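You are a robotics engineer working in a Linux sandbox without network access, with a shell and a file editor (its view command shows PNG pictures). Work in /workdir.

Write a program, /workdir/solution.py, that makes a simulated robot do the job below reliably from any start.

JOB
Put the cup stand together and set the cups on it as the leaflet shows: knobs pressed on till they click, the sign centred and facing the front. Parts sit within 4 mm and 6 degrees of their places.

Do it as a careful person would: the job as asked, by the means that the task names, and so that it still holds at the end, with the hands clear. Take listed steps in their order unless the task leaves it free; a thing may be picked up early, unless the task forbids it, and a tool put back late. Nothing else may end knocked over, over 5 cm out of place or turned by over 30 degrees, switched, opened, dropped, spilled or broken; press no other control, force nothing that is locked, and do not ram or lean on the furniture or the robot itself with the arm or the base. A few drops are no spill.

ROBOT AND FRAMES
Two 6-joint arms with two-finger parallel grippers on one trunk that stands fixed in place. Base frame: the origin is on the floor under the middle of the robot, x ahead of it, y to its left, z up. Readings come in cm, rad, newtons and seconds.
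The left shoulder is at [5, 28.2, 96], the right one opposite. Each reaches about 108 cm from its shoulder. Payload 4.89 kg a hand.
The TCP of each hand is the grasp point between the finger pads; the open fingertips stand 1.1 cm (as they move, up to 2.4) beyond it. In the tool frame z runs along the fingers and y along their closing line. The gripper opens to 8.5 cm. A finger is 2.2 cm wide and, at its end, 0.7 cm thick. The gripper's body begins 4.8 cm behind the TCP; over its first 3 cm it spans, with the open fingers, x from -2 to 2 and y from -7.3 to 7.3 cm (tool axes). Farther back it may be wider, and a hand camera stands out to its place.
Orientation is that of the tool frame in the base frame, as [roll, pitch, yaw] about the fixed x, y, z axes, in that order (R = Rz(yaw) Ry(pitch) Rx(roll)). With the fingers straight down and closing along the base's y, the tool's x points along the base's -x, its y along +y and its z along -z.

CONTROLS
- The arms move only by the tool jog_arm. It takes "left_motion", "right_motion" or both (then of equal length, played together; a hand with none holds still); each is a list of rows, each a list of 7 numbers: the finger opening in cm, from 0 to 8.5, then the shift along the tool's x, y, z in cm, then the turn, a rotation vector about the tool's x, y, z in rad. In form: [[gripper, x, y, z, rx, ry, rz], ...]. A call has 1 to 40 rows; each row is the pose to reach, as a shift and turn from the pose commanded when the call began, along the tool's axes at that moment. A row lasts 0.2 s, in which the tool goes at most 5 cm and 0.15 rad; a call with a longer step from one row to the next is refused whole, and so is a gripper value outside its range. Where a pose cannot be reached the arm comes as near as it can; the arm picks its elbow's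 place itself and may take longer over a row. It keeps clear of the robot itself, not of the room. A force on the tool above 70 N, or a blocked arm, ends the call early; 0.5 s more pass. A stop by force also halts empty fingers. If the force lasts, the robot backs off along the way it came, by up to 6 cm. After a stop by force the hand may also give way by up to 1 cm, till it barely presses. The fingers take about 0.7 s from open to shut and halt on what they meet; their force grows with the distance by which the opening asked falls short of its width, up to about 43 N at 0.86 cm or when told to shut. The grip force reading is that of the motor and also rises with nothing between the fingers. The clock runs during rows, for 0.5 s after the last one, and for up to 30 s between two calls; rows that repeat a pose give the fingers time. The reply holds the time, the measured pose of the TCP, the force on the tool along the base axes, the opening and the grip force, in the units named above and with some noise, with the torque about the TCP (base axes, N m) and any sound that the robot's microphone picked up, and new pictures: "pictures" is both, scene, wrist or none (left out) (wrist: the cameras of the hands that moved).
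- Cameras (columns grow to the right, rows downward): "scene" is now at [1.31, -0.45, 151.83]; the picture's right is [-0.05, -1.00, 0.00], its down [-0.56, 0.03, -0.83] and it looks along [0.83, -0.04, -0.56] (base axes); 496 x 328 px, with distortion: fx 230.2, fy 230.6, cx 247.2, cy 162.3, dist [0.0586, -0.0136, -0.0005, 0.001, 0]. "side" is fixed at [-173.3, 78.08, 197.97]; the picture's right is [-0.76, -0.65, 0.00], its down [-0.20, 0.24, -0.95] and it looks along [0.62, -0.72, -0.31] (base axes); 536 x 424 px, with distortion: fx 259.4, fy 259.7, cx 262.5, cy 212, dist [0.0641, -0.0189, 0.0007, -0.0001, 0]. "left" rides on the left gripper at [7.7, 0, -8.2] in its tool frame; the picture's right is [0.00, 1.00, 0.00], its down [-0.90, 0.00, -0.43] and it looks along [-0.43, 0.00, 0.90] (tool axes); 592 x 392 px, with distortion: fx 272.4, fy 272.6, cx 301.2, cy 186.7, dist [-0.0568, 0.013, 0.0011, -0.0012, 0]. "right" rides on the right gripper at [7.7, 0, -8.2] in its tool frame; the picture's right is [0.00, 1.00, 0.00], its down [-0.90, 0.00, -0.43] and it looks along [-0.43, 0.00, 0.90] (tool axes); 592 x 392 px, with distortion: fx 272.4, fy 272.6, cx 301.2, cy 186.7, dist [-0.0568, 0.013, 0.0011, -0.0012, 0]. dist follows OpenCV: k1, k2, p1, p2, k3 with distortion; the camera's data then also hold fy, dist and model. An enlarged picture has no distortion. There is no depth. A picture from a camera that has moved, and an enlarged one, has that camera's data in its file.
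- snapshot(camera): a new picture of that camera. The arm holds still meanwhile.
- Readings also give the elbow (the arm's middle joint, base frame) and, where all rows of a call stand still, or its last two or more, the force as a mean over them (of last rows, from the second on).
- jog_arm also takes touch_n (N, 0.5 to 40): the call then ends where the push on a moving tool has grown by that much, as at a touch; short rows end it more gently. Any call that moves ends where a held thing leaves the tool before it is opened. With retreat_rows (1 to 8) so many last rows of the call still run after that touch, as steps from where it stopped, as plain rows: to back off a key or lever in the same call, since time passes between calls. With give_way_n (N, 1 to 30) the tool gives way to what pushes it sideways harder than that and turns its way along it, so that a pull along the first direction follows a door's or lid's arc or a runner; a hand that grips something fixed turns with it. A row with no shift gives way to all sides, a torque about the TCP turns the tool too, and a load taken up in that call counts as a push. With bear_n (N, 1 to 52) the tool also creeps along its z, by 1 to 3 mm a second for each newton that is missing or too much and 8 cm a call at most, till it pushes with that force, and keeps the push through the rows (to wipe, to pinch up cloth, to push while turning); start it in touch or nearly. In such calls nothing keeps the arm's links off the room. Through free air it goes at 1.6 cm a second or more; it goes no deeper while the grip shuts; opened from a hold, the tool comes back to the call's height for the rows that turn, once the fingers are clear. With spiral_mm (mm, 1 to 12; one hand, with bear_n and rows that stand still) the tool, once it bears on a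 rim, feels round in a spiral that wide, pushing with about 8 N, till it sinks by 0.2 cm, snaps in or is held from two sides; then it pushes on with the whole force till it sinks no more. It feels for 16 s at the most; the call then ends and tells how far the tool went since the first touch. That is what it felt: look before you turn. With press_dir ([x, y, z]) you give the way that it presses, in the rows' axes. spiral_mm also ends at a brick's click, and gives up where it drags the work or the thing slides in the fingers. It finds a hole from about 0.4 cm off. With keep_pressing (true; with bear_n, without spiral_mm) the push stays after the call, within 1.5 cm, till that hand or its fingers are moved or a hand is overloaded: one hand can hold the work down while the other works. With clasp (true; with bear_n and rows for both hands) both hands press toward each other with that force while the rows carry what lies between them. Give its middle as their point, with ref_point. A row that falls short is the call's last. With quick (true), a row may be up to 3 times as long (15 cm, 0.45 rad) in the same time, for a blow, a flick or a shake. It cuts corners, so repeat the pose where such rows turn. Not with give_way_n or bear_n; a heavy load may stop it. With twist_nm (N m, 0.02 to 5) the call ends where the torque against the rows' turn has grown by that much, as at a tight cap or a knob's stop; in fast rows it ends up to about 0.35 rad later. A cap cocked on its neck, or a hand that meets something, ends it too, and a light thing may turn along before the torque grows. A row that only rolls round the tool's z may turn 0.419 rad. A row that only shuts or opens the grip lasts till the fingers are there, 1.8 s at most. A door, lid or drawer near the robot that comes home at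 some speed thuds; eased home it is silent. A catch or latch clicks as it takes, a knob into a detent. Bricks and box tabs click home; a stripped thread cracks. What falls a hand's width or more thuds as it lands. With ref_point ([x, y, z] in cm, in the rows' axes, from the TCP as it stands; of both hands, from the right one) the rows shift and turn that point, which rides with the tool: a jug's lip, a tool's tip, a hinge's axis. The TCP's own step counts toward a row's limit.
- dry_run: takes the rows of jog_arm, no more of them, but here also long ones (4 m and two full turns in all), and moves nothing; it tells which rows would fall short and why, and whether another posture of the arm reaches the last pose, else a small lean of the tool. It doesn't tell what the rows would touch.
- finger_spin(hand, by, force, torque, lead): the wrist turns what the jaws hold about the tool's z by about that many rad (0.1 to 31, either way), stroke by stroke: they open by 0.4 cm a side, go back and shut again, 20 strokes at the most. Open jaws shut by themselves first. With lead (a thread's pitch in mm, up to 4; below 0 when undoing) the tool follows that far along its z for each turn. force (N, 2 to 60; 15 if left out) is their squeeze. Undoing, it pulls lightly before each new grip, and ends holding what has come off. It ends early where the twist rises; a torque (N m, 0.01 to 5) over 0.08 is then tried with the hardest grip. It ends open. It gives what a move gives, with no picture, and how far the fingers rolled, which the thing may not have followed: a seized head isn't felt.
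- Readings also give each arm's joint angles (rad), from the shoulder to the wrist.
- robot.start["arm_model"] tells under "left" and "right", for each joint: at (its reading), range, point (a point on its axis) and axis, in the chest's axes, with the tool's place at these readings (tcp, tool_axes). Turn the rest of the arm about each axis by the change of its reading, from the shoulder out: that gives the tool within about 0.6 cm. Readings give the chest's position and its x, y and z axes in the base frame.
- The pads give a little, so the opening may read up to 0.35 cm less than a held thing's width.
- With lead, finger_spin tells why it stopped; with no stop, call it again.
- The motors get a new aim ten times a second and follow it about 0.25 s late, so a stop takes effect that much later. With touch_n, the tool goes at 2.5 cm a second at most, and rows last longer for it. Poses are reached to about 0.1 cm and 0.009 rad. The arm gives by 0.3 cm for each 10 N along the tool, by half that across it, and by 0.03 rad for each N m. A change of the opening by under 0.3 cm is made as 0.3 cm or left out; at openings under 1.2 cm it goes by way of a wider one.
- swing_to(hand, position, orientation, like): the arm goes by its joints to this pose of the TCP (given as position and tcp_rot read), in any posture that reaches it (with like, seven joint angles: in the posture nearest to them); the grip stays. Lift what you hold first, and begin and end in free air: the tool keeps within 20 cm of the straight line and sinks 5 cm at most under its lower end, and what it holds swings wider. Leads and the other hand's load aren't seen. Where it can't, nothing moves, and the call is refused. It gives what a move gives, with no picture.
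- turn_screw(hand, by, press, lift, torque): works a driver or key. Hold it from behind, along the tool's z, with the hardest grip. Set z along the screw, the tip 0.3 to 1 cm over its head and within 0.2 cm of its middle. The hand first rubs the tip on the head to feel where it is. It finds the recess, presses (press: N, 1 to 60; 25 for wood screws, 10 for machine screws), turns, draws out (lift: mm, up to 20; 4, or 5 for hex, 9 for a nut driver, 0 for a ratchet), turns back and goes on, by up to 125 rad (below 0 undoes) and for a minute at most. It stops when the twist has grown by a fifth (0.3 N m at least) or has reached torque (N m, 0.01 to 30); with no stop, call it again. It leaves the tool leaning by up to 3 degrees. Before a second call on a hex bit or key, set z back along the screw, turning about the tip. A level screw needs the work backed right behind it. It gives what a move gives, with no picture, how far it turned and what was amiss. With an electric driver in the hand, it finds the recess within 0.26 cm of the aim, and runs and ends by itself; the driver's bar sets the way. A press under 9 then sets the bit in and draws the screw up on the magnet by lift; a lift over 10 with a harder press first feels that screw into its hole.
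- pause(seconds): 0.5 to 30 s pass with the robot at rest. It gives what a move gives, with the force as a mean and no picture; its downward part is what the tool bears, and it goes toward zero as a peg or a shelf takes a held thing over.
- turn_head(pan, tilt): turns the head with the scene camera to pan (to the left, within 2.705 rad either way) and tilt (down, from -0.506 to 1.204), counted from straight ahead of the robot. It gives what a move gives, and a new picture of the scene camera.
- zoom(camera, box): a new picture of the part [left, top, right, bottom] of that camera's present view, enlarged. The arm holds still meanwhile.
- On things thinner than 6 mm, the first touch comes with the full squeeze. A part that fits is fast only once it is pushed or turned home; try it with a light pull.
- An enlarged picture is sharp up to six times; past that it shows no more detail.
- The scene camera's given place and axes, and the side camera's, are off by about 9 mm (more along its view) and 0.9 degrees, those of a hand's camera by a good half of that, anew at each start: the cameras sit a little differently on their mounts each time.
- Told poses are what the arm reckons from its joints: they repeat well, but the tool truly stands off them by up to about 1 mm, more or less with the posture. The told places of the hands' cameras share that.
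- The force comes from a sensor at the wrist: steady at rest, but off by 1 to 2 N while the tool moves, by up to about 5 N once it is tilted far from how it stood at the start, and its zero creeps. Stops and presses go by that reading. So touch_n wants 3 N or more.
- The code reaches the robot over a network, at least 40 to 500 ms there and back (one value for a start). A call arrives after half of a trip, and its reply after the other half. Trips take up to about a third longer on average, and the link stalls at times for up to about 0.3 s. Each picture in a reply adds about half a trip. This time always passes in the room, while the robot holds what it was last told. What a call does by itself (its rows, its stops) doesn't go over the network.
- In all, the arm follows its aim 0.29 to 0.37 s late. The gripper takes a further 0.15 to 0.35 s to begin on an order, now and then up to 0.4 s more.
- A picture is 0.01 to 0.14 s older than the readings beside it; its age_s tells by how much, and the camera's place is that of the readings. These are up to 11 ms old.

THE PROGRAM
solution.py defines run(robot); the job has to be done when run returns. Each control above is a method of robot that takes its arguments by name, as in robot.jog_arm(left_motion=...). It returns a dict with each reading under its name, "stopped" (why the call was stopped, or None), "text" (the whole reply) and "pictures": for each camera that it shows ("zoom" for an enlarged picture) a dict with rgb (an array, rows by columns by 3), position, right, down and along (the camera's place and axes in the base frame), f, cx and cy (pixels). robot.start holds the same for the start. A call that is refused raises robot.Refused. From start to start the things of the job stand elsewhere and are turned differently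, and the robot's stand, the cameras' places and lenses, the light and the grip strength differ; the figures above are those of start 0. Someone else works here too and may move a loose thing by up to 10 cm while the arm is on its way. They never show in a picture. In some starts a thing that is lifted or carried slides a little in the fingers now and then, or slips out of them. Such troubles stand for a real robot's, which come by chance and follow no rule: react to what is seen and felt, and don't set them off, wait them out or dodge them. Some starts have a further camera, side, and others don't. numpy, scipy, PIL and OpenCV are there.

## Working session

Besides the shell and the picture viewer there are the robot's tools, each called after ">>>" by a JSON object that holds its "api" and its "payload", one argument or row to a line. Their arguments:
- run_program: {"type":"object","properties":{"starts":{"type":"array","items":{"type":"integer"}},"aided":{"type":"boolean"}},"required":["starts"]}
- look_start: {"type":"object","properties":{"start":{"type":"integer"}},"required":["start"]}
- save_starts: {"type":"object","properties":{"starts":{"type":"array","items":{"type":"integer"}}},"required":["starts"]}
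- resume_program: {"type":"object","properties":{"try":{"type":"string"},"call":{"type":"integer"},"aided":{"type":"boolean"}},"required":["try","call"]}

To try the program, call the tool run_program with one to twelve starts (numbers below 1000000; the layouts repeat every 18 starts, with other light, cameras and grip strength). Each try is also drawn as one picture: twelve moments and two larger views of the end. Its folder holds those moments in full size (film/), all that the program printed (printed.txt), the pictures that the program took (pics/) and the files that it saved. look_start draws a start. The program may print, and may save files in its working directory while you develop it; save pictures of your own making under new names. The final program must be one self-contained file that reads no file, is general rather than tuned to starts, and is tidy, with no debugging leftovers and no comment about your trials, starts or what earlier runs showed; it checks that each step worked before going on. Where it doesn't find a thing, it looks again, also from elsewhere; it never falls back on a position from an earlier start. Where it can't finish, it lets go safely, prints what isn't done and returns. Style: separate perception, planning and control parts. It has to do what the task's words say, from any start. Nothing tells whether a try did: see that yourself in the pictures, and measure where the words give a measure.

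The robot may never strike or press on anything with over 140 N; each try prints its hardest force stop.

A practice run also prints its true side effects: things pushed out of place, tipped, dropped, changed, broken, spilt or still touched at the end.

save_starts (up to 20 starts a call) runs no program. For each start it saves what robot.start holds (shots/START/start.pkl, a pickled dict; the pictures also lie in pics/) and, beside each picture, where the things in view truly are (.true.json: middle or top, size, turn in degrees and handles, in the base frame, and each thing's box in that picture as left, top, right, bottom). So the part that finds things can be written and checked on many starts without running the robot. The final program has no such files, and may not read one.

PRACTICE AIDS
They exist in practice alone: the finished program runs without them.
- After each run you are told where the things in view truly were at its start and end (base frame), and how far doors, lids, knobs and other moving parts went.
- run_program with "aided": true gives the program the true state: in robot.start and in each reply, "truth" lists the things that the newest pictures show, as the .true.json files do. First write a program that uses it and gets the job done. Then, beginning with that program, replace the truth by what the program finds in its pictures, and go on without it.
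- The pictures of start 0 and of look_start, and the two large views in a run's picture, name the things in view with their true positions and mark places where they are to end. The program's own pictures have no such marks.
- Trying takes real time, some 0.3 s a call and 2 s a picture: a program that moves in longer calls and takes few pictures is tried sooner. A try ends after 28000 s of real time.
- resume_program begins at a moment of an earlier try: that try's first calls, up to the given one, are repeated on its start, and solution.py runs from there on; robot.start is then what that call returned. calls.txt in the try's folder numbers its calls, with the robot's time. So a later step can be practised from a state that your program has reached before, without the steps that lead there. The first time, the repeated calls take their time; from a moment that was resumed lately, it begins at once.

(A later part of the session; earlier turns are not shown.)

View /tmp/s.png

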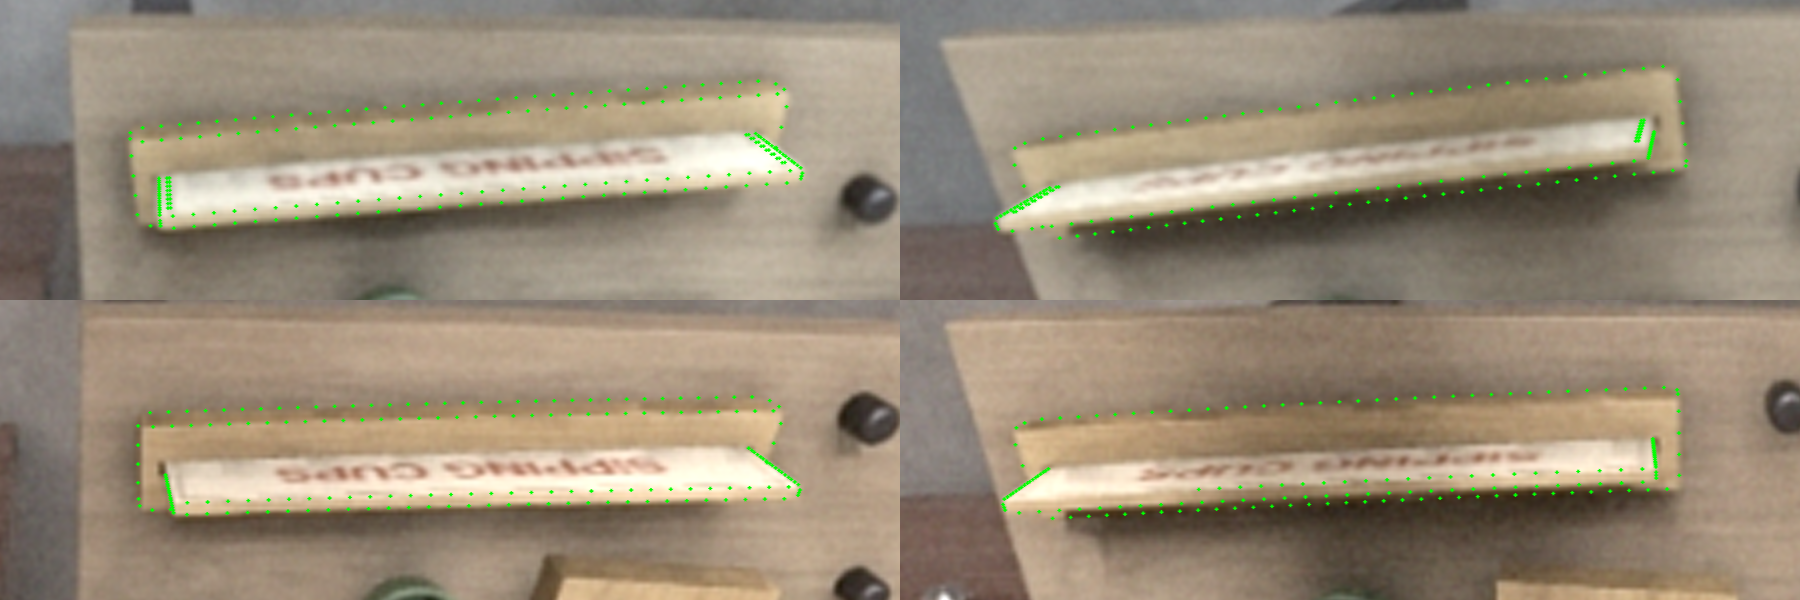

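```bash
cd /workdir/dev && wc -l src/*.py && cat src/d2_search.py src/d3_scene.py
```

```text
   331 src/a_geometry.py
   190 src/b_parts.py
    61 src/c_picture.py
   127 src/d1_fit.py
   193 src/d2_search.py
   371 src/d3_scene.py
   134 src/e_arm.py
   379 src/f1_grips.py
    35 src/f2_views.py
   116 src/g_control.py
   458 src/h_job.py
  2395 total


# ---- Finding: a part's sections are swept over maps of what the pictures show at each height ----

# Brightness, red over green and green over blue, as logarithms and compared with the table: means and spreads.
MATERIALS = {
    "table": ((-0.05, 0.0, 0.0), (0.3, 0.022, 0.035)),
    "dark wood": ((-0.65, 0.17, 0.08), (0.35, 0.05, 0.06)),
    "mid wood": ((-0.8, 0.2, 0.28), (0.4, 0.06, 0.08)),
    "light wood": ((0.1, 0.035, 0.13), (0.4, 0.035, 0.035)),
    "cream": ((0.5, -0.035, -0.05), (0.16, 0.04, 0.03)),
    "black": ((-0.8, -0.07, -0.15), (0.35, 0.05, 0.06)),
    "white": ((0.25, -0.13, -0.19), (0.4, 0.04, 0.06)),
    "green": ((-0.9, -0.33, 0.1), (0.45, 0.09, 0.12)),
    "red": ((-1.1, 1.1, -0.18), (0.6, 0.4, 0.15)),
}
MADE_OF = {BASE: ["dark wood"], POST: ["dark wood"], SIDE: ["mid wood"], KNOB: ["black"], SIGN: ["cream", "white"],
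           SHELF: ["light wood"], RACK: ["light wood", "mid wood"], HOLDER: ["light wood", "cream"],
           LEAFLET_FOOT: ["white", "cream"]}
FAINTEST_SIGHTING = 0.12
CELL = 0.4
GRID = np.stack(np.meshgrid(np.arange(48, 132, CELL), np.arange(-76, 70, CELL), indexing="ij"), -1)
IN_REACH = (np.abs(GRID[..., 0] - 86) < 20) & (np.abs(GRID[..., 1]) < 45)


def tints(picture):
    red, green, blue = np.moveaxis(np.log(cv2.GaussianBlur(picture.rgb, (0, 0), 0.8) + 4), -1, 0)
    return np.dstack([(red + green + blue) / 3, red - green, green - blue])


def from_above(picture, image, height, hidden=None):
    """The image as it lies on a level plane, and where the picture shows that plane."""
    points = np.column_stack([GRID.reshape(-1, 2), np.full(GRID[..., 0].size, height)])
    pixels = picture.pixels(points).reshape(GRID.shape).astype(np.float32)
    shown = ~(picture.mask(picture.screen) if hidden is None else hidden)
    return (cv2.remap(image, pixels, None, cv2.INTER_LINEAR),
            cv2.remap(shown.astype(np.uint8), pixels, None, cv2.INTER_NEAREST) > 0)


def table_height(pictures):
    """About the table's height: the pictures agree best on the plane of the flat parts that lie on it."""
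    greys = [tints(picture)[..., 0] for picture in pictures]

    def agreement(height):
        details = []
        for picture, grey in zip(pictures, greys):
            flat, shown = from_above(picture, grey, height)
            detail = cv2.GaussianBlur(flat, (0, 0), 1.5) - cv2.GaussianBlur(flat, (0, 0), 6)
            details.append(np.clip(detail, -0.1, 0.1) * (shown & IN_REACH))
        return sum((a * b).sum() for a, b in itertools.combinations(details, 2))

    rough = max(np.arange(56, 96, 2.0), key=agreement)
    return float(max(rough + np.arange(-1.5, 1.6, 0.5), key=agreement)) - 1.5


def table_tint(pictures, height):
    """The commonest tint within reach."""
    flats = [from_above(picture, tints(picture), height) for picture in pictures]
    samples = np.vstack([flat[shown & IN_REACH] for flat, shown in flats])
    tint = np.median(samples, 0)
    for _ in range(20):
        tint = np.average(samples, 0, np.exp(-0.5 * (((samples - tint) / (0.3, 0.03, 0.03)) ** 2).sum(1)))
    return tint


def materials(picture):
    """For each material, how likely each pixel shows it."""
    tint = tints(picture) - picture.hand.table_tint
    odds = {name: (1 + (((tint - mean) / spread) ** 2).sum(2) / 8) ** -5.5 / np.prod(spread) ** 0.5
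            for name, (mean, spread) in MATERIALS.items()}
    total = sum(odds.values()) + 1e-3
    return {name: (chance / total).astype(np.float32) for name, chance in odds.items()}


def made_of(thing):
    return (thing.colour,) if thing.colour else tuple(MADE_OF[thing.shape])


class Survey:
    """A set of pictures of the table, in which things are looked for."""

    def __init__(self, pictures, height):
        self.pictures, self.height = pictures, height
        self.chances = [materials(picture) for picture in pictures]
        self.look_past([])

    def look_past(self, known):
        """From now on, what these things cover in the pictures counts as not seen."""
        screen = Solid.union(thing.shape.screen.moved(thing.pose).grown(0.15) for thing in known)
        self.hidden = [picture.mask(picture.screen + screen) for picture in self.pictures]
        self.known, self.columns = list(known), {}

    def column(self, names, low, high):
        """How well the pictures agree with these materials standing on each cell between two levels."""
        if (names, low, high) not in self.columns:
            total = count = 0
            for picture, chance, hidden in zip(self.pictures, self.chances, self.hidden):
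                image = sum(chance[name] for name in names)
                flats, shown = zip(*(from_above(picture, image, self.height + z, hidden) for z in {low, high}))
                weight = np.mean(shown, 0, np.float32)
                total, count = total + np.where(shown, flats, 1).min(0) * weight, count + weight
            self.columns[names, low, high] = total / np.maximum(count, 1)
        return self.columns[names, low, high]

    def table_outline(self):
        top = (self.column(("table", "light wood", "mid wood", "cream"), 0, 0) > 0.5).astype(np.uint8)
        top = cv2.morphologyEx(top, cv2.MORPH_CLOSE, np.ones((3, 3)))
        top = cv2.morphologyEx(top, cv2.MORPH_OPEN, np.ones((5, 5)))
        patches = cv2.findContours(top, cv2.RETR_EXTERNAL, cv2.CHAIN_APPROX_SIMPLE)[0]
        cells = max(patches, key=cv2.contourArea)[:, 0]
        return cv2.convexHull(GRID[cells[:, 1], cells[:, 0]].astype(np.float32))[:, 0]

    def bare_table(self):
        """The cells on which nothing but the table shows."""
        top = (self.column(("table", "light wood"), 0, 0) > 0.5).astype(np.uint8)
        return cv2.morphologyEx(top, cv2.MORPH_CLOSE, np.ones((4, 4))) > 0

    def candidates(self, group, allowed, count, yaws=None):
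        """The likeliest places, as scores and poses, of a group of things that rests at the origin."""
        radius = max(np.linalg.norm(thing.corners()[:, :2], axis=1).max() for thing in group)
        kernels = footprint_kernels(group, radius)
        best, best_yaw = np.full(GRID.shape[:2], -1.0, np.float32), np.zeros(GRID.shape[:2])
        for yaw in yaws_of(group[0], np.clip(1 / radius, 0.07, 0.4)) if yaws is None else yaws:
            score = 0
            for key, kernel in kernels.items():
                middle = (len(kernel) - 1) / 2
                spin = cv2.getRotationMatrix2D((middle, middle), math.degrees(yaw), 1)
                score += cv2.filter2D(self.column(*key), -1, cv2.warpAffine(kernel, spin, kernel.shape)) / len(kernels)
            best_yaw[score > best] = yaw
            best = np.maximum(best, score)
        best[~allowed] = -1
        found = []
        for _ in range(count):
            cell = np.unravel_index(best.argmax(), best.shape)
            found.append((float(best[cell]), upright(*GRID[cell], self.height, best_yaw[cell])))
            best[covered(group[0].solid().grown(1.0).moved(found[-1][1]))] = -1
        return found

    def find(self, group, allowed, count=1):
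        """Up to so many sightings of the group, the best first, each as its merit and its things."""
        sightings = []
        for score, place in self.candidates(group, allowed, count + 2):
            if score > FAINTEST_SIGHTING:
                things = [thing.moved(place) for thing in group]
                match = fit(things, self.pictures, ON_TABLE, 1.0, self.known)
                if match.support > 0.45:
                    sightings.append((score * match.support, [thing.moved(match.motion) for thing in things]))
        return sorted(sightings, key=lambda sighting: -sighting[0])[:count]


def yaws_of(thing, step):
    """Turns about the upright axis, so far apart, that make the thing look different."""
    return [0.0] if thing.shape.symmetry > 2 and abs(thing.pose[2, 2]) > 0.9 else np.arange(0, 2 * math.pi - 0.01, step)


def covered(solid, cells=GRID):
    """The cells over which a solid stands."""
    mask = np.zeros(cells.shape[:2], np.uint8)
    for corners in solid.corners().reshape(-1, 8, 3):
        outline = np.round((corners[:, 1::-1] - cells[0, 0, ::-1]) / CELL * 16).astype(np.int32)
        cv2.fillConvexPoly(mask, cv2.convexHull(outline), 1, shift=4)
    return mask > 0


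def footprint_kernels(group, radius):
    """For each material and pair of levels, a filter that likes it under the things and dislikes it around them."""
    span = np.arange(-math.ceil(radius / CELL) - 4, math.ceil(radius / CELL) + 5) * CELL
    cells = np.stack(np.meshgrid(span, span, indexing="ij"), -1)
    footprints = {}
    for thing in group:
        solid = thing.solid()
        for k in np.nonzero(8 * solid.halves.prod(1) > 2)[0]:
            box = Solid(solid.poses[k:k + 1], solid.halves[k:k + 1])
            low, high = np.sort(box.corners()[:, 2])[[0, -1]]
            key = made_of(thing), round(0.7 * low + 0.3 * high, 1), round(high - 0.2, 1)
            footprints[key] = footprints.get(key, False) | covered(box.grown(-0.15), cells)
    kernels = {}
    for key, inside in footprints.items():
        wider = cv2.dilate(inside.astype(np.uint8), cv2.getStructuringElement(cv2.MORPH_ELLIPSE, (7, 7)))
        around = (wider > 0) & ~inside
        kernels[key] = (inside / inside.sum() - 0.7 * around / around.sum()).astype(np.float32)
    return kernels


def face_shows(picture, thing, points, names):
    """How much of these materials the picture shows at the thing's points; None if it shows too few of them."""
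    points = apply(thing.pose, points)
    points = points[picture.shows(points) & ~thing.shape.screen.moved(thing.pose).hides(picture.pose[:3, 3], points)]
    if len(points) < 10:
        return None
    column, row = np.round(picture.pixels(points)).astype(int).T
    chance = materials(picture)
    return float(sum(chance[name][row, column] for name in names).mean())


# ---- What is known of the room ----


class Scene:
    """The table, the base, the other things on it and the parts that are in their seats."""

    def __init__(self, height):
        self.height = height
        self.table = self.bare = self.centre = self.base = self.leaflet = None
        self.things, self.last_seen = [], {}
        self.steps = leaflet_steps()
        self.seats = [seat for step in self.steps for seat in step]

    def stand(self):
        return [self.base] + [seat.part for seat in self.seats if seat.part]

    def empty_seats(self):
        return [seat for seat in self.seats if not seat.part]

    def place_of(self, seat):
        """The seat's pose in the room.  The sign's follows the slots, as the posts have some play."""
        place = self.base.pose @ seat.pose
        slots = [apply(inverse(place) @ thing.pose, (0, 0, 18.5)) for thing in self.stand() if thing.shape is POST]
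        if seat.shape is SIGN and len(slots) == 2:
            (x0, y0, _), (x1, y1, _) = slots
            return place @ upright(0, (y0 + y1) / 2, 0, math.atan((y1 - y0) / (x1 - x0)))
        return place

    def others(self, *left_out):
        return [thing for thing in self.things if thing not in left_out]

    def packed_with(self, rack):
        """A rack or holder and the parts that stand in it."""
        return [rack] + [thing for thing in self.others(rack) if rack.solid().contains(thing.pose[None, :3, 3])[0]]

    def forget(self, thing):
        self.things, self.last_seen[thing.name] = [self.base] + self.others(self.base, thing), thing.pose
        for seat in self.seats:
            seat.part = None if seat.part is thing else seat.part

    def with_only(self, *things):
        scene = copy.copy(self)
        scene.things = list(things)
        return scene

    def foreseen(self, site, seat):
        """The scene as it will be when the base is at the site and it is this seat's turn."""
        earlier = self.seats[:self.seats.index(seat)]
        used_up = {other.shape for other in earlier} - {seat.shape}
        return self.with_only(Thing(BASE, site), *[Thing(other.shape, site @ other.pose) for other in earlier],
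                              *[thing for thing in self.others(*self.stand()) if thing.shape not in used_up])

    def loose(self, seat):
        """The parts that could go into the seat."""
        return [thing for thing in self.others(*self.stand()) if (thing.shape, thing.colour) == (seat.shape, seat.colour)]

    def berths(self, part):
        """The free places in the rack, in the holder and on the stand that are made for such a part."""
        places = [thing.pose @ place for thing in self.things for shape, place in PACKED.get(thing.shape, [])
                  if shape is part.shape] + [self.place_of(seat) for seat in self.seats if seat.shape is part.shape]
        twins = [thing for thing in self.others(part) if thing.shape is part.shape]
        return [place for place in places if all(misfit(twin, place)[0] > 1.5 for twin in twins)]

    def riders(self):
        """The loose parts that lie on the stand."""
        room = Solid.of(((-13.2, 13.2), (-11.4, 11.4), (0, 30))).moved(self.base.pose)
        return [thing for thing in self.others(*self.stand()) if thing.shape in FALLEN and thing.solid().gap(room) < 0]

    def inset(self, points):
        """How far inside the table's outline the points lie."""
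        start, way = self.table, unit(np.roll(self.table, -1, 0) - self.table)
        return ((points[..., None, :2] - start) * way[:, ::-1] * (-1, 1)).sum(-1).min(-1)

    def furniture(self):
        """The table, the leaflet, and the chest that stands back from the table's right front corner."""
        front, right = self.table.min(0)
        solid = Solid.of(((front, 140), (right, 140), (self.height - 5, self.height)),
                         ((front + 26, 140), (right - 100, right - 3.5), (0, self.height + 22)),
                         ((front + 23, 140), (right - 100, right - 17), (0, self.height + 22)))
        return solid + self.leaflet.solid() if self.leaflet else solid

    def obstacles(self, *left_out):
        return Solid.union([self.furniture()] + [thing.solid() for thing in self.others(*left_out)])

    def open_area(self, *left_out):
        """The cells of the table, round the base, on which no known thing stands."""
        area = (self.inset(GRID) > 0.5) & (np.linalg.norm(GRID - self.centre, axis=2) < 62) & (GRID[..., 0] < 120)
        if self.leaflet:
            area &= ~covered(Solid.of(((-23, 23), (-3, 50), (0, 1))).moved(self.leaflet.pose))
        return area & ~covered(Solid.union(thing.solid() for thing in self.others(*left_out)).grown(0.6))

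    def floors(self):
        """The levels over the table on which a part may have come to lie, each with its cells."""
        floors = {0.0: self.open_area(*self.things)}
        for thing in self.things:
            if thing.shape in (BASE, SHELF, RACK):
                level = round(2 * (thing.corners()[:, 2].max() - self.height)) / 2
                floors[level] = floors.get(level, False) | covered(thing.solid().grown(1.0))
        return floors


def base_sightings(survey, scene):
    """Where the base may be, the likeliest first.  The cameras are not calibrated yet, so its turn is left open."""
    def merit(candidate):
        score, place = candidate
        bases = [Thing(BASE, place @ upright(0, 0, 0, yaw)) for yaw in (0, QUARTER)]
        return score * max(sum(fit([base], [picture], (2, 2, 1, 0, 0, 0.1), 2.0).support for picture in survey.pictures)
                           for base in bases)

    candidates = survey.candidates([Thing(BASE, np.eye(4))], scene.inset(GRID) > 5, 2)
    return [Thing(BASE, place) for _, place in sorted(candidates, key=merit, reverse=True)]


def base_guesses(base, pictures):
    """Poses near that of the base for a range of table heights, the likeliest first."""
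    survey, near = Survey(pictures, base.pose[2, 3]), np.linalg.norm(GRID - base.pose[:2, 3], axis=2) < 8
    guesses = [(score, place @ shift(z=lift - 0.7)) for lift in range(-3, 5)
               for score, place in survey.candidates([Thing(BASE, shift(z=lift))], near, 1)]
    return [place for _, place in sorted(guesses, key=lambda guess: -guess[0])]


def calibrate(base, albums):
    """Finds both the base and each camera's place on its hand, from a list of pictures by each.  False if it cannot."""
    def adjust(pictures, height_spread, slacks):
        hand = pictures[0].hand
        for slack in slacks:
            match = fit([base], pictures, (2, 2, height_spread, 0, 0, 0.2), slack,
                        mount_spread=(0.6,) * 3 + (0.012,) * 3, pads=slack < 0.4)
            hand.mount, base.pose = hand.mount @ match.mount, match.motion @ base.pose
        return match.support

    first, second = albums
    first[0].hand.mount = second[0].hand.mount = np.eye(4)
    tries = []
    for guess in base_guesses(base, first + second):
        first[0].hand.mount, base.pose = np.eye(4), guess
        for slacks in ((1.6, 0.5), (0.5,), (0.5,)):
            tries.append((adjust(first, 2.0, slacks), first[0].hand.mount, base.pose))
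            base.pose = base.pose @ upright(0, 0, 0, math.pi)
        if max(entry[0] for entry in tries) > 0.92:
            break
    _, first[0].hand.mount, base.pose = max(tries, key=lambda entry: entry[0])
    adjust(first, 2.0, [0.3])
    height = base.pose[2, 3]
    adjust(second, 2.0, (1.6, 0.5, 0.3))
    base.pose = shift(z=(height - base.pose[2, 3]) / 2) @ base.pose
    return min([adjust(album, 0, [0.3]) for album in albums]) > 0.8


def find_leaflet(survey, scene):
    near = np.linalg.norm(GRID - scene.base.pose[:2, 3], axis=2) < 32
    score, place = survey.candidates([Thing(LEAFLET_FOOT, np.eye(4))], near, 1)[0]
    if score > 0.25:
        return Thing(LEAFLET, place @ upright(0, 0, 0, 0 if place[0, 1] > 0 else math.pi))


def find_packed(survey, scene):
    """Adds to the scene the rack and the holder, if it still lacks them, and the parts that stand in them."""
    for shape, packed in PACKED.items():
        if not any(thing.shape is shape for thing in scene.things):
            group = [Thing(shape, np.eye(4))] + [Thing(*entry) for entry in packed]
            for _, things in survey.find(group, scene.open_area()):
                scene.things += things


def find_laid_out(survey, scene):
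    """Adds to the scene the parts that stand upright on the table."""
    survey.look_past([thing for thing in scene.things if thing.shape in (SIDE, POST, SIGN)])
    for seat in (step[0] for shape in (SHELF, CUP, KNOB) for step in scene.steps if step[0].shape is shape):
        group = [Thing(seat.shape, np.eye(4), seat.colour)]
        for _, things in survey.find(group, scene.open_area(), missing(scene, seat)):
            scene.things += things


def missing(scene, seat):
    """How many parts of the seat's kind are not accounted for."""
    return sum(other.name == seat.name and not other.part for other in scene.seats) - len(scene.loose(seat))


def stray_sightings(survey, scene, seat):
    """Where a missing part for the seat may be, whichever way up and on whatever it lies; the likeliest first."""
    kind = Thing(seat.shape, np.eye(4), seat.colour)
    origin = scene.last_seen.get(kind.name, scene.base.pose)
    near = np.linalg.norm(GRID - origin[:2, 3], axis=2) < (24 if kind.name in scene.last_seen else 45)
    sightings = []
    for level, cells in scene.floors().items():
        survey.look_past([thing for thing in scene.things if set(made_of(thing)) & set(made_of(kind))
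                          or thing.corners()[:, 2].max() > scene.height + level + 3])
        for rest, area in itertools.product([resting(seat.shape)] + FALLEN[seat.shape], (near, ~near)):
            thing = kind.moved(shift(z=level) @ rest)
            for score, place in survey.candidates([thing], cells & area, 2):
                if score > FAINTEST_SIGHTING:
                    match = fit([thing.moved(place)], survey.pictures, FREE, 1.2, scene.things)
                    sightings.append((score * match.support * (1 if area is near else 0.4), thing.moved(match.motion @ place)))
    for place in scene.berths(kind):
        match = fit([kind.moved(place)], survey.pictures, IN_SEAT, 0.8, scene.things)
        if match.good:
            sightings.append((match.support, kind.moved(match.motion @ place)))
    best = []
    for merit, thing in sorted(sightings, key=lambda sighting: -sighting[0]):
        if merit > 0.05 and fits_in(scene, thing, 1.0) and all(norm(thing.middle() - b.middle()) > 4 for b in best):
            best.append(thing)
    return best


def fits_in(scene, thing, tolerance):
    """Whether the thing could be there, given where the table and the other things are."""
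    if any(misfit(thing, place)[0] < 1.5 for place in scene.berths(thing)):
        return True
    others = [other.solid() for other in scene.others(thing) if other.shape not in (BASE, RACK, HOLDER)]
    return thing.solid().gap(Solid.union(others)) > -tolerance and thing.corners()[:, 2].min() > scene.height - tolerance


def identify(scene, thing, pictures):
    """Works out from close pictures how a stray part lies.  False if it is not there."""
    pivot = shift(*thing.middle())
    if np.ptp(thing.shape.corners, axis=0).max() < 6:
        floor = upright(*pivot[:2, 3], thing.corners()[:, 2].min())
        rests = [Thing(thing.shape, rest) for rest in [resting(thing.shape)] + FALLEN[thing.shape]]
        guesses = [floor @ upright(0, 0, 0, yaw) @ rest.pose @ inverse(thing.pose)
                   for rest in rests for yaw in yaws_of(rest, math.pi / 6)]
    else:
        flips = [half_turn(thing.shape, axis) for axis in range(3)]
        if thing.shape is POST:
            flips += [flip @ upright(0, 0, 0, QUARTER) for flip in flips[1:]]
        flips = [about(thing.pose, flip) for flip in flips if thing.shape is SHELF or (thing.pose @ flip)[2, 2] > -0.5]
        guesses = (nudges(thing) if thing.shape is SIGN else flips) + tilts(thing, 0.15)
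    found = any([track(scene, [thing], pictures, FREE, slack, guesses=some) for slack, some in ((1.2, guesses), (0.3, []))])
    if thing.shape is SIGN and thing.is_fallen() and scene.last_seen.get(thing.name, thing.pose)[:, 0] @ thing.pose[:, 0] < 0:
        thing.pose = thing.pose @ half_turn(SIGN, 1)
    return found and fits_in(scene, thing, 0.5) and looks_like(thing, pictures)


def looks_like(thing, pictures):
    """Whether the pictures show the thing's material where it is."""
    shares = []
    for picture in pictures:
        chance = materials(picture)
        inside = picture.mask(thing.shape.screen.moved(thing.pose)) & ~picture.mask(picture.screen)
        shares += [sum(chance[name][inside].mean() for name in made_of(thing))] if inside.any() else []
    return max(shares, default=0) > 0.25


# ---- Keeping up with what moves ----

SETTLED = (0.15, 0.15, 0, 0, 0, 0.006)
IN_SEAT = (0.3, 0.3, 0.3, 0.1, 0.1, 0.05)
HELD = (0.09, 0.1, 0.07, 0.004, 0.005, 0.004)
SLIPPED = (0.6, 0.1, 0.6, 0.006, 0.15, 0.006)


def track(scene, things, pictures, spread, slack, pivot=None, guesses=()):
    """Corrects the poses of things that move as one, trying each guessed motion too.  False if they are not found."""
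    best, best_merit = None, 0.0
    for guess, bonus in [(np.eye(4), 0.02)] + [(guess, 0.0) for guess in guesses]:
        match = fit([thing.moved(guess) for thing in things], pictures, spread, slack, scene.others(*things), pivot)
        if match.good and match.merit + bonus > best_merit:
            best, best_merit = match.motion @ guess, match.merit + bonus
    for thing in things if best is not None else []:
        thing.pose = best @ thing.pose
    return best is not None


def find_again(scene, thing, picture):
    """Corrects a thing's pose from just above it.  Seen so, edge on, the sign's ends are too faint to go by."""
    before = thing.pose
    found = track(scene, [thing], [picture], ON_TABLE, 0.8)
    if thing.shape is SIGN and not thing.is_fallen():
        thing.pose = thing.pose @ shift((inverse(thing.pose) @ before)[0, 3])
    return found


def slips(shape):
    """The ways in which the part may have moved between the pads, each with its spread and its unlikelihood.

    The hand's camera sees the sign edge on, so it can tell only how far that one is off to the side.
    """
    if shape is SIGN:
        return [((0, aside, 0, 0, 0, 0), HELD, abs(aside) / 3) for aside in (0, -0.15, 0.15)]
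    turns = [(0, swing) for swing in (0, -0.09, 0.09, -0.2, 0.2)] + [(-0.12, 0), (0.12, 0)] * (shape is CUP)
    downs = (0, 0.5, 1.0) + (1.6, 2.3) * (shape in (SIDE, POST))
    spread = np.maximum(SLIPPED, (0, 0, 0, 0.1 * (shape is CUP), 0, 0))
    return [((0,) * 6, HELD, 0.0)] + [((0, 0, down, cant, swing, 0), spread, 0.08 + 0.05 * down + 0.2 * math.hypot(cant, swing))
                                      for down in downs for cant, swing in turns]


def track_load(scene, thing, pictures, pads):
    """Corrects the pose of a thing in the fingers, whose pads touch it at that pose.  False if it is not found."""
    best, best_merit = None, 0.0
    for slip, spread, doubt in slips(thing.shape):
        guess = about(pads, twist(slip))
        match = fit([thing.moved(guess)], pictures, spread, 0.6, scene.others(thing), pads)
        if match.good and match.merit - doubt > best_merit:
            best, best_merit = match.motion @ guess, match.merit - doubt
    if best is not None:
        thing.pose = best @ thing.pose
    return best is not None


def relocate(scene, group, survey):
    """Follows a group of things that may have been pushed about, but not turned by much.  False if it is not found."""
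    anchor = group[0].pose
    near = np.linalg.norm(GRID - anchor[:2, 3], axis=2) < 20
    yaws = yaw_of(anchor) + np.arange(-0.6, 0.61, 0.06)
    places = survey.candidates([thing.moved(inverse(anchor)) for thing in group], near, 2, yaws)
    guesses = [place @ inverse(anchor) for score, place in places if score > FAINTEST_SIGHTING]
    return track(scene, group, survey.pictures, ON_TABLE, 1.0, guesses=guesses)


def is_gone(scene, thing, pictures):
    """Whether the pictures show the thing's place without it."""
    match = fit([thing], pictures, (0.15, 0.15, 0.1, 0.01, 0.01, 0.01), 0.4, scene.others(thing))
    return match.seen >= 10 and match.support < 0.42


def refresh(scene, pictures):
    """Brings the scene up to date: follows what is about in its place and forgets what is not."""
    survey = Survey(pictures, scene.height)
    groups = [scene.stand()] + [scene.packed_with(thing) for thing in scene.things if thing.shape in PACKED]
    for group in groups:
        relocate(scene, group, survey)
    held = [thing for group in groups for thing in group[1:] if thing.shape is not KNOB]
    for thing in held + scene.others(*itertools.chain(*groups)):
        if (thing in held or not track(scene, [thing], pictures, ON_TABLE, 0.8)) and is_gone(scene, thing, pictures):
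            scene.forget(thing)


def like_pose(shape, place, present):
    """Of the poses in which the part looks the same at that place, the one nearest to the present one."""
    spin = yaw_of(inverse(place) @ present)
    return place @ upright(0, 0, 0, spin if shape.symmetry > 2 else spin - wrap(spin, 2 * math.pi / shape.symmetry))


def misfit(thing, place):
    """How far the thing's middle is off from that place, and by what angle it is turned against it."""
    error = inverse(like_pose(thing.shape, place, thing.pose)) @ thing.pose
    middle = apply(inverse(thing.pose), thing.middle())
    return norm(apply(error, middle) - middle), norm(turn_vector(error[:3, :3]))


def is_seated(seat, place, thing):
    off, angle = misfit(thing, place)
    return off < 0.3 and angle < 0.07 and lean_of(inverse(place) @ thing.pose) < seat.lean


def tilts(thing, angle):
    """Motions that lean the thing to four sides about its middle."""
    pivot = pose(thing.middle(), None if thing.is_fallen() else thing.pose[:3, :3])
    return [about(pivot, twist((0, 0, 0, x, y, 0))) for x, y in ((angle, 0), (-angle, 0), (0, angle), (0, -angle))]


def nudges(thing):
    """Motions that shift the thing along its length."""
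    return [about(thing.pose, shift(x)) for x in (-1.2, -0.6, 0.6, 1.2)]


def half_turn(shape, axis):
    """Half a turn about one of the part's own axes through its middle."""
    return about(shift(*Thing(shape, np.eye(4)).middle()), pose(rotation=turn(math.pi * np.eye(3)[axis])))


def face_print(sign, picture):
    """Turns the sign's pose about if the face that the picture shows is not what that pose makes it."""
    side = np.sign(apply(inverse(sign.pose), picture.pose[:3, 3])[1])
    points = np.array([(x, 0.27 * side, z) for x in np.arange(-7, 7, 0.13) for z in np.arange(2, 3.6, 0.2)])
    share = face_shows(picture, sign, points, ["red", "dark wood"])
    if share is not None and (share > 0.08) == (side > 0):
        sign.pose = sign.pose @ half_turn(SIGN, 0 if sign.is_fallen() else 2)
    return share is not None
```

```bash
cd /workdir/dev && cat src/h_job.py
```

```text
# =============================================================================
# THE JOB
# =============================================================================

TRIES = 8
LOOK_HEIGHT = 4.5
LOW = 17.0


class Job:
    def __init__(self, robot):
        self.hands = [Hand(robot, side) for side in ("left", "right")]
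        self.scene, self.missed = Scene(0.0), None

    def do(self):
        """Fills the first empty seat, again and again.  After a setback it frees the hands and looks anew."""
        tries, trouble = collections.Counter(), None
        while True:
            seat = next(iter(self.scene.empty_seats()), None)
            tries[seat] += 1
            if tries[seat] > TRIES:
                raise trouble or Setback("the work does not get on")
            try:
                if not self.scene.things:
                    self.survey()
                elif trouble or not seat:
                    self.free_hands()
                    self.look_again()
                seat, trouble = next(iter(self.scene.empty_seats()), None), None
                if not seat:
                    return
                self.fill(seat)
            except Setback as setback:
                trouble = setback

    def finish(self):
        """Leaves both hands empty and clear, as far as that can be done."""
        self.free_hands()
        for hand in self.hands:
            with contextlib.suppress(Setback):
                self.rest(hand)

    # ---- Getting about ----

    def other(self, hand):
        return self.hands[hand is self.hands[0]]

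    def go(self, hand, goal):
        """Takes a free way to the goal, and feels its way on the last stretch down among the things."""
        body, other = hand.body(), self.other(hand)
        obstacles = self.scene.obstacles(hand.load) + other.arm.solid(other.pose, other.body())
        route = hand.arm.route(hand.pose, goal, body, obstacles, 2 if hand.load else 4)
        if route is None:
            raise Setback("there is no free way")
        route, descent = [hand.pose] + route, []
        while (len(route) > 1 and route[-1][2, 3] < route[-2][2, 3] - 0.3
               and body.moved(route[-1]).corners()[:, 2].min() < self.scene.height + LOW):
            descent.insert(0, route.pop())
        if route[1:] and not hand.follow(route[1:]) or descent and not hand.follow(descent, touch_n=2.5 * TOUCH):
            raise Setback(hand.stopped)
        if norm(hand.pose[:3, 3] - goal[:3, 3]) > 1:
            raise Setback("the arm fell short")

    def rest(self, hand):
        if apart(hand.pose, rest_pose(hand.arm)) > 1:
            self.go(hand, rest_pose(hand.arm))

    def travel(self, hand, goal):
        self.rest(self.other(hand))
        self.go(hand, goal)

    def free_hands(self):
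        for hand, step in itertools.product(self.hands, (self.put_back, self.lay_down)):
            with contextlib.suppress(Setback):
                step(hand)

    # ---- Looking ----

    def look_at(self, hand, point, yaw, distance, tilt, points=None):
        floor = max(thing.corners()[:, 2].max() for thing in self.scene.things) + 2
        self.travel(hand, view_pose(hand.arm, point, yaw, distance, tilt, floor))
        return hand.picture(points)

    def survey(self):
        """Finds the table and all that is on it, and calibrates the hands' cameras on the base."""
        pictures, albums = [], []
        for hand in self.hands:
            hand.mount = np.eye(4)
            hand.rise(SAFE_HEIGHT - 2 - hand.pose[2, 3], 4.0)
            for place in survey_poses(hand.arm):
                hand.move(place, 4.0)
                pictures.append(hand.picture())
            hand.move(rest_pose(hand.arm), 4.0)
        scene = self.scene = Scene(table_height(pictures))
        for hand in self.hands:
            albums.append([picture for picture in pictures if picture.hand is hand])
            hand.table_tint = table_tint(albums[-1], scene.height)
        survey = Survey(pictures, scene.height)
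        scene.table = survey.table_outline()
        for scene.base in base_sightings(survey, scene):
            if calibrate(scene.base, [album + self.look_round_base(album[0].hand) for album in albums]):
                break
        else:
            raise Setback("the base was not found")
        scene.height, scene.centre, scene.things = scene.base.pose[2, 3], scene.base.pose[:2, 3].copy(), [scene.base]
        survey = Survey(pictures, scene.height)
        scene.table = survey.table_outline()
        scene.leaflet = find_leaflet(survey, scene)
        find_packed(survey, scene)
        find_laid_out(survey, scene)
        scene.bare = survey.bare_table() | covered(Solid.union(thing.solid().grown(2.5) for thing in scene.things))
        self.search(pictures)

    def look_round_base(self, hand):
        base, pictures = self.scene.base, []
        for view in BASE_VIEWS:
            hand.move(view_pose(hand.arm, base.pose[:3, 3], *view, self.scene.height + 24), 4.0)
            pictures.append(hand.picture(base.corners()))
        hand.move(rest_pose(hand.arm), 4.0)
        return pictures

    def look_again(self):
        pictures = []
        for hand in self.hands:
            for place in survey_poses(hand.arm):
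                self.travel(hand, place)
                pictures.append(hand.picture())
        refresh(self.scene, pictures)
        self.search(pictures)

    def search(self, pictures):
        """Looks, from more and more places, for the parts that are missing, and takes a look at the sign's face and ends."""
        scene = self.scene
        for hand in (None, *self.hands):
            if hand and any(missing(scene, seat) for seat in scene.seats):
                views = search_views(hand.arm, np.append(scene.centre, scene.height))
                pictures = pictures + [self.look_at(hand, *view) for view in views]
            for seat in scene.seats:
                if missing(scene, seat) and seat is next(s for s in scene.seats if s.name == seat.name):
                    self.find_strays(Survey(pictures, scene.height), seat)
        for sign in scene.others(*scene.stand()):
            if sign.shape is SIGN:
                picture = self.look_at(self.hands[1], sign.middle(), 0, 34, 0.5, sign.solid().grown(1.5).corners())
                face_print(sign, picture)
                track(scene, [sign], [picture], ON_TABLE, 0.5, guesses=nudges(sign))

    def find_strays(self, survey, seat):
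        """Takes a close look at each place where the pictures may show a missing part for the seat."""
        scene = self.scene
        find_packed(survey, scene)
        for thing in stray_sightings(survey, scene, seat)[:missing(scene, seat) + 2] if missing(scene, seat) else []:
            hand = min(self.hands, key=lambda hand: norm(hand.arm.shoulder - thing.middle()))
            around = thing.solid().grown(3.0).corners()
            pictures = [self.look_at(hand, thing.middle(), *view, around) for view in CHECK_VIEWS]
            if identify(scene, thing, pictures):
                scene.things.append(thing)
            if not missing(scene, seat):
                break

    # ---- Handling a part ----

    def take(self, transfer):
        hand, thing, grip = transfer.hand, transfer.thing, transfer.grip
        hand.grip = grip.opening
        self.travel(hand, hand.arm.drawn_in(shift(z=LOOK_HEIGHT) @ transfer.start @ grip.pose))
        if not find_again(self.scene, thing, hand.picture(thing.corners())):
            if thing.shape not in PACKED_DEPTH or thing is self.missed:
                self.scene.forget(thing)
            self.missed = thing
            raise Setback(f"the {thing.name} is not where it was")
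        thing.pose = transfer.start = like_pose(thing.shape, thing.pose, transfer.start)
        self.grasp(transfer, shift(z=3.0) @ thing.pose @ grip.pose)

    def grasp(self, transfer, approach):
        hand, thing, grip = transfer.hand, transfer.thing, transfer.grip
        hand.transfer = transfer
        hand.move(approach, 1.0)
        if not hand.move(thing.pose @ grip.pose, 0.5, touch_n=TOUCH):
            raise Setback(f"the fingers met something beside the {thing.name}")
        hand.set_fingers(0)
        if not hand.holds():
            raise Setback(f"the fingers missed the {thing.name}")
        hand.load, hand.hold = thing, inverse(grip.pose)

    def lift(self, hand):
        if not hand.rise(lift_out(hand.load), 0.5) or not hand.holds():
            raise Setback(f"the {hand.load.name} did not come up")

    def check_hold(self, hand, pictures):
        """Measures how the part lies in the fingers.  False if the pictures do not tell."""
        if not hand.holds():
            raise Setback(f"the {hand.load.name} has left the fingers")
        found = track_load(self.scene, hand.load, pictures, hand.pads())
        hand.hold = inverse(hand.pose) @ hand.load.pose
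        return found

    def let_go(self, hand, way=UP):
        opening, hand.load, hand.transfer = hand.transfer.grip.opening, None, None
        hand.set_fingers(opening)
        hand.move(hand.arm.drawn_in(shift(*LOOK_HEIGHT * way) @ hand.pose, 0.5), 1.0)

    def hand_over(self, transfer):
        """Passes the load to the other hand."""
        giver, thing, taker, grip = transfer.hand, transfer.thing, transfer.onward.hand, transfer.onward.grip
        self.travel(giver, transfer.goal @ transfer.grip.pose)
        taker.grip = grip.opening
        self.go(taker, thing.pose @ grip.pose @ shift(z=-7.0))
        self.check_hold(giver, [hand.picture(thing.corners()) for hand in self.hands])
        try:
            self.grasp(transfer.onward, thing.pose @ grip.pose @ shift(z=-5.0))
        finally:
            leaver = giver if taker.load else taker
            self.let_go(leaver, -leaver.pose[:3, 2])

    def lower(self, hand, home, depth):
        """Lowers the load, with care at the rim of a hollow so deep, until it rests.  Tells how far above home."""
        def proud():
            return hand.pose[2, 3] - home[2, 3]

        free = hand.sink(proud() - depth - 0.3) and hand.creep(proud() - max(depth - 0.5, 0)) and hand.sink(proud() + HOVER)
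        if free or not hand.holds():
            raise Setback(f"the {hand.load.name} found nothing to rest on")
        return proud()

    def feel_in(self, hand, home, depth):
        """Feels about for the hollow until the load rests at home, or well below where it rested on the rim."""
        spots, heights = pecks(home), {}
        while spots:
            spot = spots.pop(0)
            hand.settle(shift(*spot, hand.pose[2, 3] - home[2, 3]) @ home)
            heights[spot] = self.lower(hand, home, depth)
            rim = max(heights.values())
            inside = [tried for tried, height in heights.items()
                      if height < np.clip(rim - depth / 2, 0.1 + depth / 4, 0.8 * depth) or abs(rim - depth - height) < 0.12]
            if spot in inside:
                return True
            hand.rise(0.3 + depth * (abs(heights[spot] - depth) > 0.2), 0.4)
            spots = inside + spots
        return False

    def push_in(self, hand, home, depth):
        """Lowers the load until it rests, feels round in a spiral if that is on a rim, and presses it down.

        The sign may end higher than home, as it may have slid in the fingers unseen.
        """
        def proud():
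            return hand.pose[2, 3] - home[2, 3]

        if hand.sink(proud() + HOVER) or not hand.holds():
            raise Setback(f"the {hand.load.name} found nothing to rest on")
        if proud() > depth - 0.25:
            hand.press(10, spiral_mm=3)
        if proud() > 0.3:
            hand.press(12, 1.0)
        return proud() < (0.85 if hand.load.shape is SIGN else 0.45) * depth

    def set_in(self, hand, home, depth):
        return (self.feel_in if hand.load.shape in (SIDE, POST, CUP) else self.push_in)(hand, home, depth)

    def put_down(self, hand, place, depth=0.0):
        """Sets the load down at the place, which may lie so deep in a hollow."""
        thing = hand.load
        self.travel(hand, shift(z=depth + HOVER) @ place @ inverse(hand.hold))
        self.check_hold(hand, [hand.picture(thing.corners())])
        home = place @ inverse(hand.hold)
        hand.settle(shift(z=depth + HOVER) @ home)
        if thing.shape in PACKED_DEPTH and depth:
            down = self.set_in(hand, home, depth)
        else:
            down = not hand.sink(depth + HOVER + 0.5) and hand.pose[2, 3] < home[2, 3] + 1.0
        if not down:
            raise Setback(f"the {thing.name} cannot be set down")
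        self.let_go(hand)
        thing.pose = place

    def put_back(self, hand):
        """Opens a hand that has lost its part; a part that it still holds well goes back to where it came from."""
        if hand.load:
            hand.set_fingers(0)
            if hand.holds():
                hand.rise(3.0)
                self.put_down(hand, hand.transfer.start, socket_depth(hand.load))
            if not hand.load or hand.opening > 0.3:
                return
            self.scene.forget(hand.load)
        if hand.transfer:
            self.let_go(hand)

    def lay_down(self, hand):
        """Lowers what the hand holds, on a free spot if it can, and eases the fingers open.  How it lies is yet to be seen."""
        if hand.load:
            with contextlib.suppress(Setback):
                self.travel(hand, plan_laying(self.scene, hand))
            self.scene.forget(hand.load)
            drop = hand.load.corners()[:, 2].min() - self.scene.height + 1.0
            hand.move(shift(z=-drop) @ hand.pose, 0.3, touch_n=TOUCH)
            hand.set_fingers(hand.transfer.grip.width + 0.25)
            self.let_go(hand)

    def set_aside(self, transfer):
        hand, thing = transfer.hand, transfer.thing
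        self.take(transfer)
        self.lift(hand)
        self.put_down(hand, transfer.goal)
        if not find_again(self.scene, thing, hand.picture(thing.corners())):
            self.scene.forget(thing)
            raise Setback(f"the {thing.name} is not where it was put")

    # ---- The base ----

    def place_base(self):
        scene = self.scene
        site = plan_site(scene, self.hands)
        later = scene.foreseen(site, scene.steps[2][-1])
        for knob in sorted(scene.loose(scene.steps[2][-1]), key=lambda thing: thing.pose[0, 3]):
            if knob in in_the_way(scene, site) or taking_cost(later, self.hands, knob, knob.pose) > 6:
                transfer = plan_parking(scene, self.hands, knob, swept(scene.base, site), later)
                if transfer:
                    self.set_aside(transfer)
                elif knob in in_the_way(scene, site):
                    scene.forget(knob)
                    raise Setback("a knob cannot be set aside")
        if misfit(scene.base, site) < (0.5, 0.03):
            return
        transfer = plan_slide(scene, self.hands, site)
        if not transfer:
            raise Setback("the base cannot be slid")
        hand = transfer.hand
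        self.take(transfer)
        hand.follow([place @ inverse(hand.hold) for place in slide(scene.base.pose, site, 0.6)[1:]])
        self.let_go(hand)
        scene.base.pose = site
        pictures = [self.look_at(hand, site[:3, 3], *view) for view in BASE_VIEWS[:2]]
        if not relocate(scene, [scene.base], Survey(pictures, scene.height)):
            raise Setback("the base is not where it was slid")

    # ---- Filling a seat ----

    def fill(self, seat):
        """Fills the seat, or takes one step toward that.  What lies loose on the stand is dealt with first."""
        scene = self.scene
        if missing(scene, seat):
            raise Setback(f"a {seat.name} was not found")
        riders = scene.riders()
        if not riders and scene.stand() == [scene.base]:
            self.place_base()
        things = [thing for thing in scene.loose(seat) if thing in riders or not riders]
        transfer = things and plan_seat(scene, self.hands, seat, things)
        if transfer:
            return self.bring(transfer, seat)
        detours = [plan_stopover(scene, self.hands, thing, seat) for thing in things]
        detours += [plan_parking(scene, self.hands, thing, Solid.of(), scene) for thing in riders if not things]
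        if not any(detours):
            for thing in things or riders:
                scene.forget(thing)
            raise Setback(f"the {seat.name} cannot be brought to its seat")
        self.set_aside(min(filter(None, detours), key=lambda transfer: transfer.cost))

    def bring(self, transfer, seat):
        self.take(transfer)
        self.lift(transfer.hand)
        if transfer.onward:
            self.hand_over(transfer)
            transfer = transfer.onward
        hand, thing = transfer.hand, transfer.thing
        above = shift(z=seat.depth + HOVER) @ transfer.goal
        self.travel(hand, above @ inverse(hand.hold))
        for _ in range(3):
            if not self.line_up(hand, seat):
                self.look_from_higher(hand, seat)
            if self.insert(hand, seat):
                break
        else:
            raise Setback(f"the {seat.name} does not go in")
        self.let_go(hand)
        thing.pose = like_pose(seat.shape, self.scene.place_of(seat), thing.pose)
        if seat.shape is KNOB and not hand.sounds:
            self.scene.forget(thing)
            raise Setback("a knob did not click")
        if seat.shape is not KNOB and not self.sits_well(hand, seat, thing):
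            raise Setback(f"the {seat.name} is not seen to sit well")
        seat.part = thing

    def aim(self, hand, seat, height=0.0):
        """The tool's pose at which the held part would be so high over its seat."""
        place = self.scene.place_of(seat) @ shift(z=height)
        return like_pose(seat.shape, place, hand.load.pose) @ inverse(hand.hold)

    def measure(self, hand, seat, spread=SETTLED, slack=0.4):
        """Sees in one picture how the part lies in the fingers and where the stand is.  False if it does not tell."""
        scene, place = self.scene, self.scene.place_of(seat)
        around = np.vstack([hand.load.corners(), Solid.of(((-4, 4), (-4, 4), (-2, 0))).moved(place).corners()])
        pictures = [hand.picture(around)]
        return self.check_hold(hand, pictures) and track(scene, scene.stand(), pictures, spread, slack, place)

    def line_up(self, hand, seat):
        """Brings the held part to just above its seat.  False if the pictures are of no help in that."""
        for _ in range(3):
            if not self.measure(hand, seat):
                return False
            goal = self.aim(hand, seat, seat.depth + HOVER)
            off, angle = misfit(hand.load, goal @ hand.hold)
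            hand.settle(goal)
            if off < 0.3 and angle < 0.04:
                break
        return True

    def look_from_higher(self, hand, seat):
        self.go(hand, hand.arm.drawn_in(self.aim(hand, seat, seat.depth + HOVER + 6)))
        if not self.measure(hand, seat, ON_TABLE, 0.8):
            raise Setback(f"the {seat.name} and its seat cannot be made out")
        self.go(hand, self.aim(hand, seat, seat.depth + HOVER))

    def insert(self, hand, seat):
        """Lowers the part into its seat and presses it home.  False, with the part lifted again, if it does not go in."""
        home, hand.sounds = self.aim(hand, seat), ""
        done = self.set_in(hand, home, seat.depth)
        proud = hand.pose[2, 3] - home[2, 3]
        if not done:
            hand.rise(seat.depth + HOVER - proud, 0.4)
        elif seat.shape is KNOB:
            for force in (20, 35, 52):
                if not hand.sounds:
                    hand.press(force, 1.4)
        elif seat.shape is not CUP and proud > 0.15:
            hand.press(12, 1.0)
        return done

    def sits_well(self, hand, seat, thing):
        """Looks at the part, from one place after another, until it is seen to sit well."""
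        scene, pictures = self.scene, []
        points = np.vstack([thing.corners(), Solid.of(((-7, 7), (-7, 7), (0, 0))).moved(thing.pose).corners()])
        for view in CHECK_VIEWS:
            pictures.append(self.look_at(hand, points.mean(0), *view, points))
            if seat.shape in (POST, SIGN) and len(pictures) < 2 or not track(scene, scene.stand(), pictures, ON_TABLE, 1.0):
                continue
            place = thing.pose = like_pose(seat.shape, scene.place_of(seat), thing.pose)
            guesses = {CUP: tilts(thing, 0.14), SIGN: nudges(thing)}.get(seat.shape, [])
            if track(scene, [thing], pictures, IN_SEAT, 0.5, guesses=guesses) and is_seated(seat, place, thing):
                thing.pose = thing.pose if seat.shape in (POST, SIGN) else place
                return True
        if not identify(scene, thing, pictures):
            scene.forget(thing)
        return False


def run(robot):
    job = Job(robot)
    try:
        job.do()
    except Setback as setback:
        print(f"Stopped, because {setback}.")
    job.finish()
    undone = collections.Counter(seat.name for seat in job.scene.empty_seats())
    if undone:
        print("Not in place:", ", ".join(f"{count} x {name}" for name, count in undone.items()))
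```

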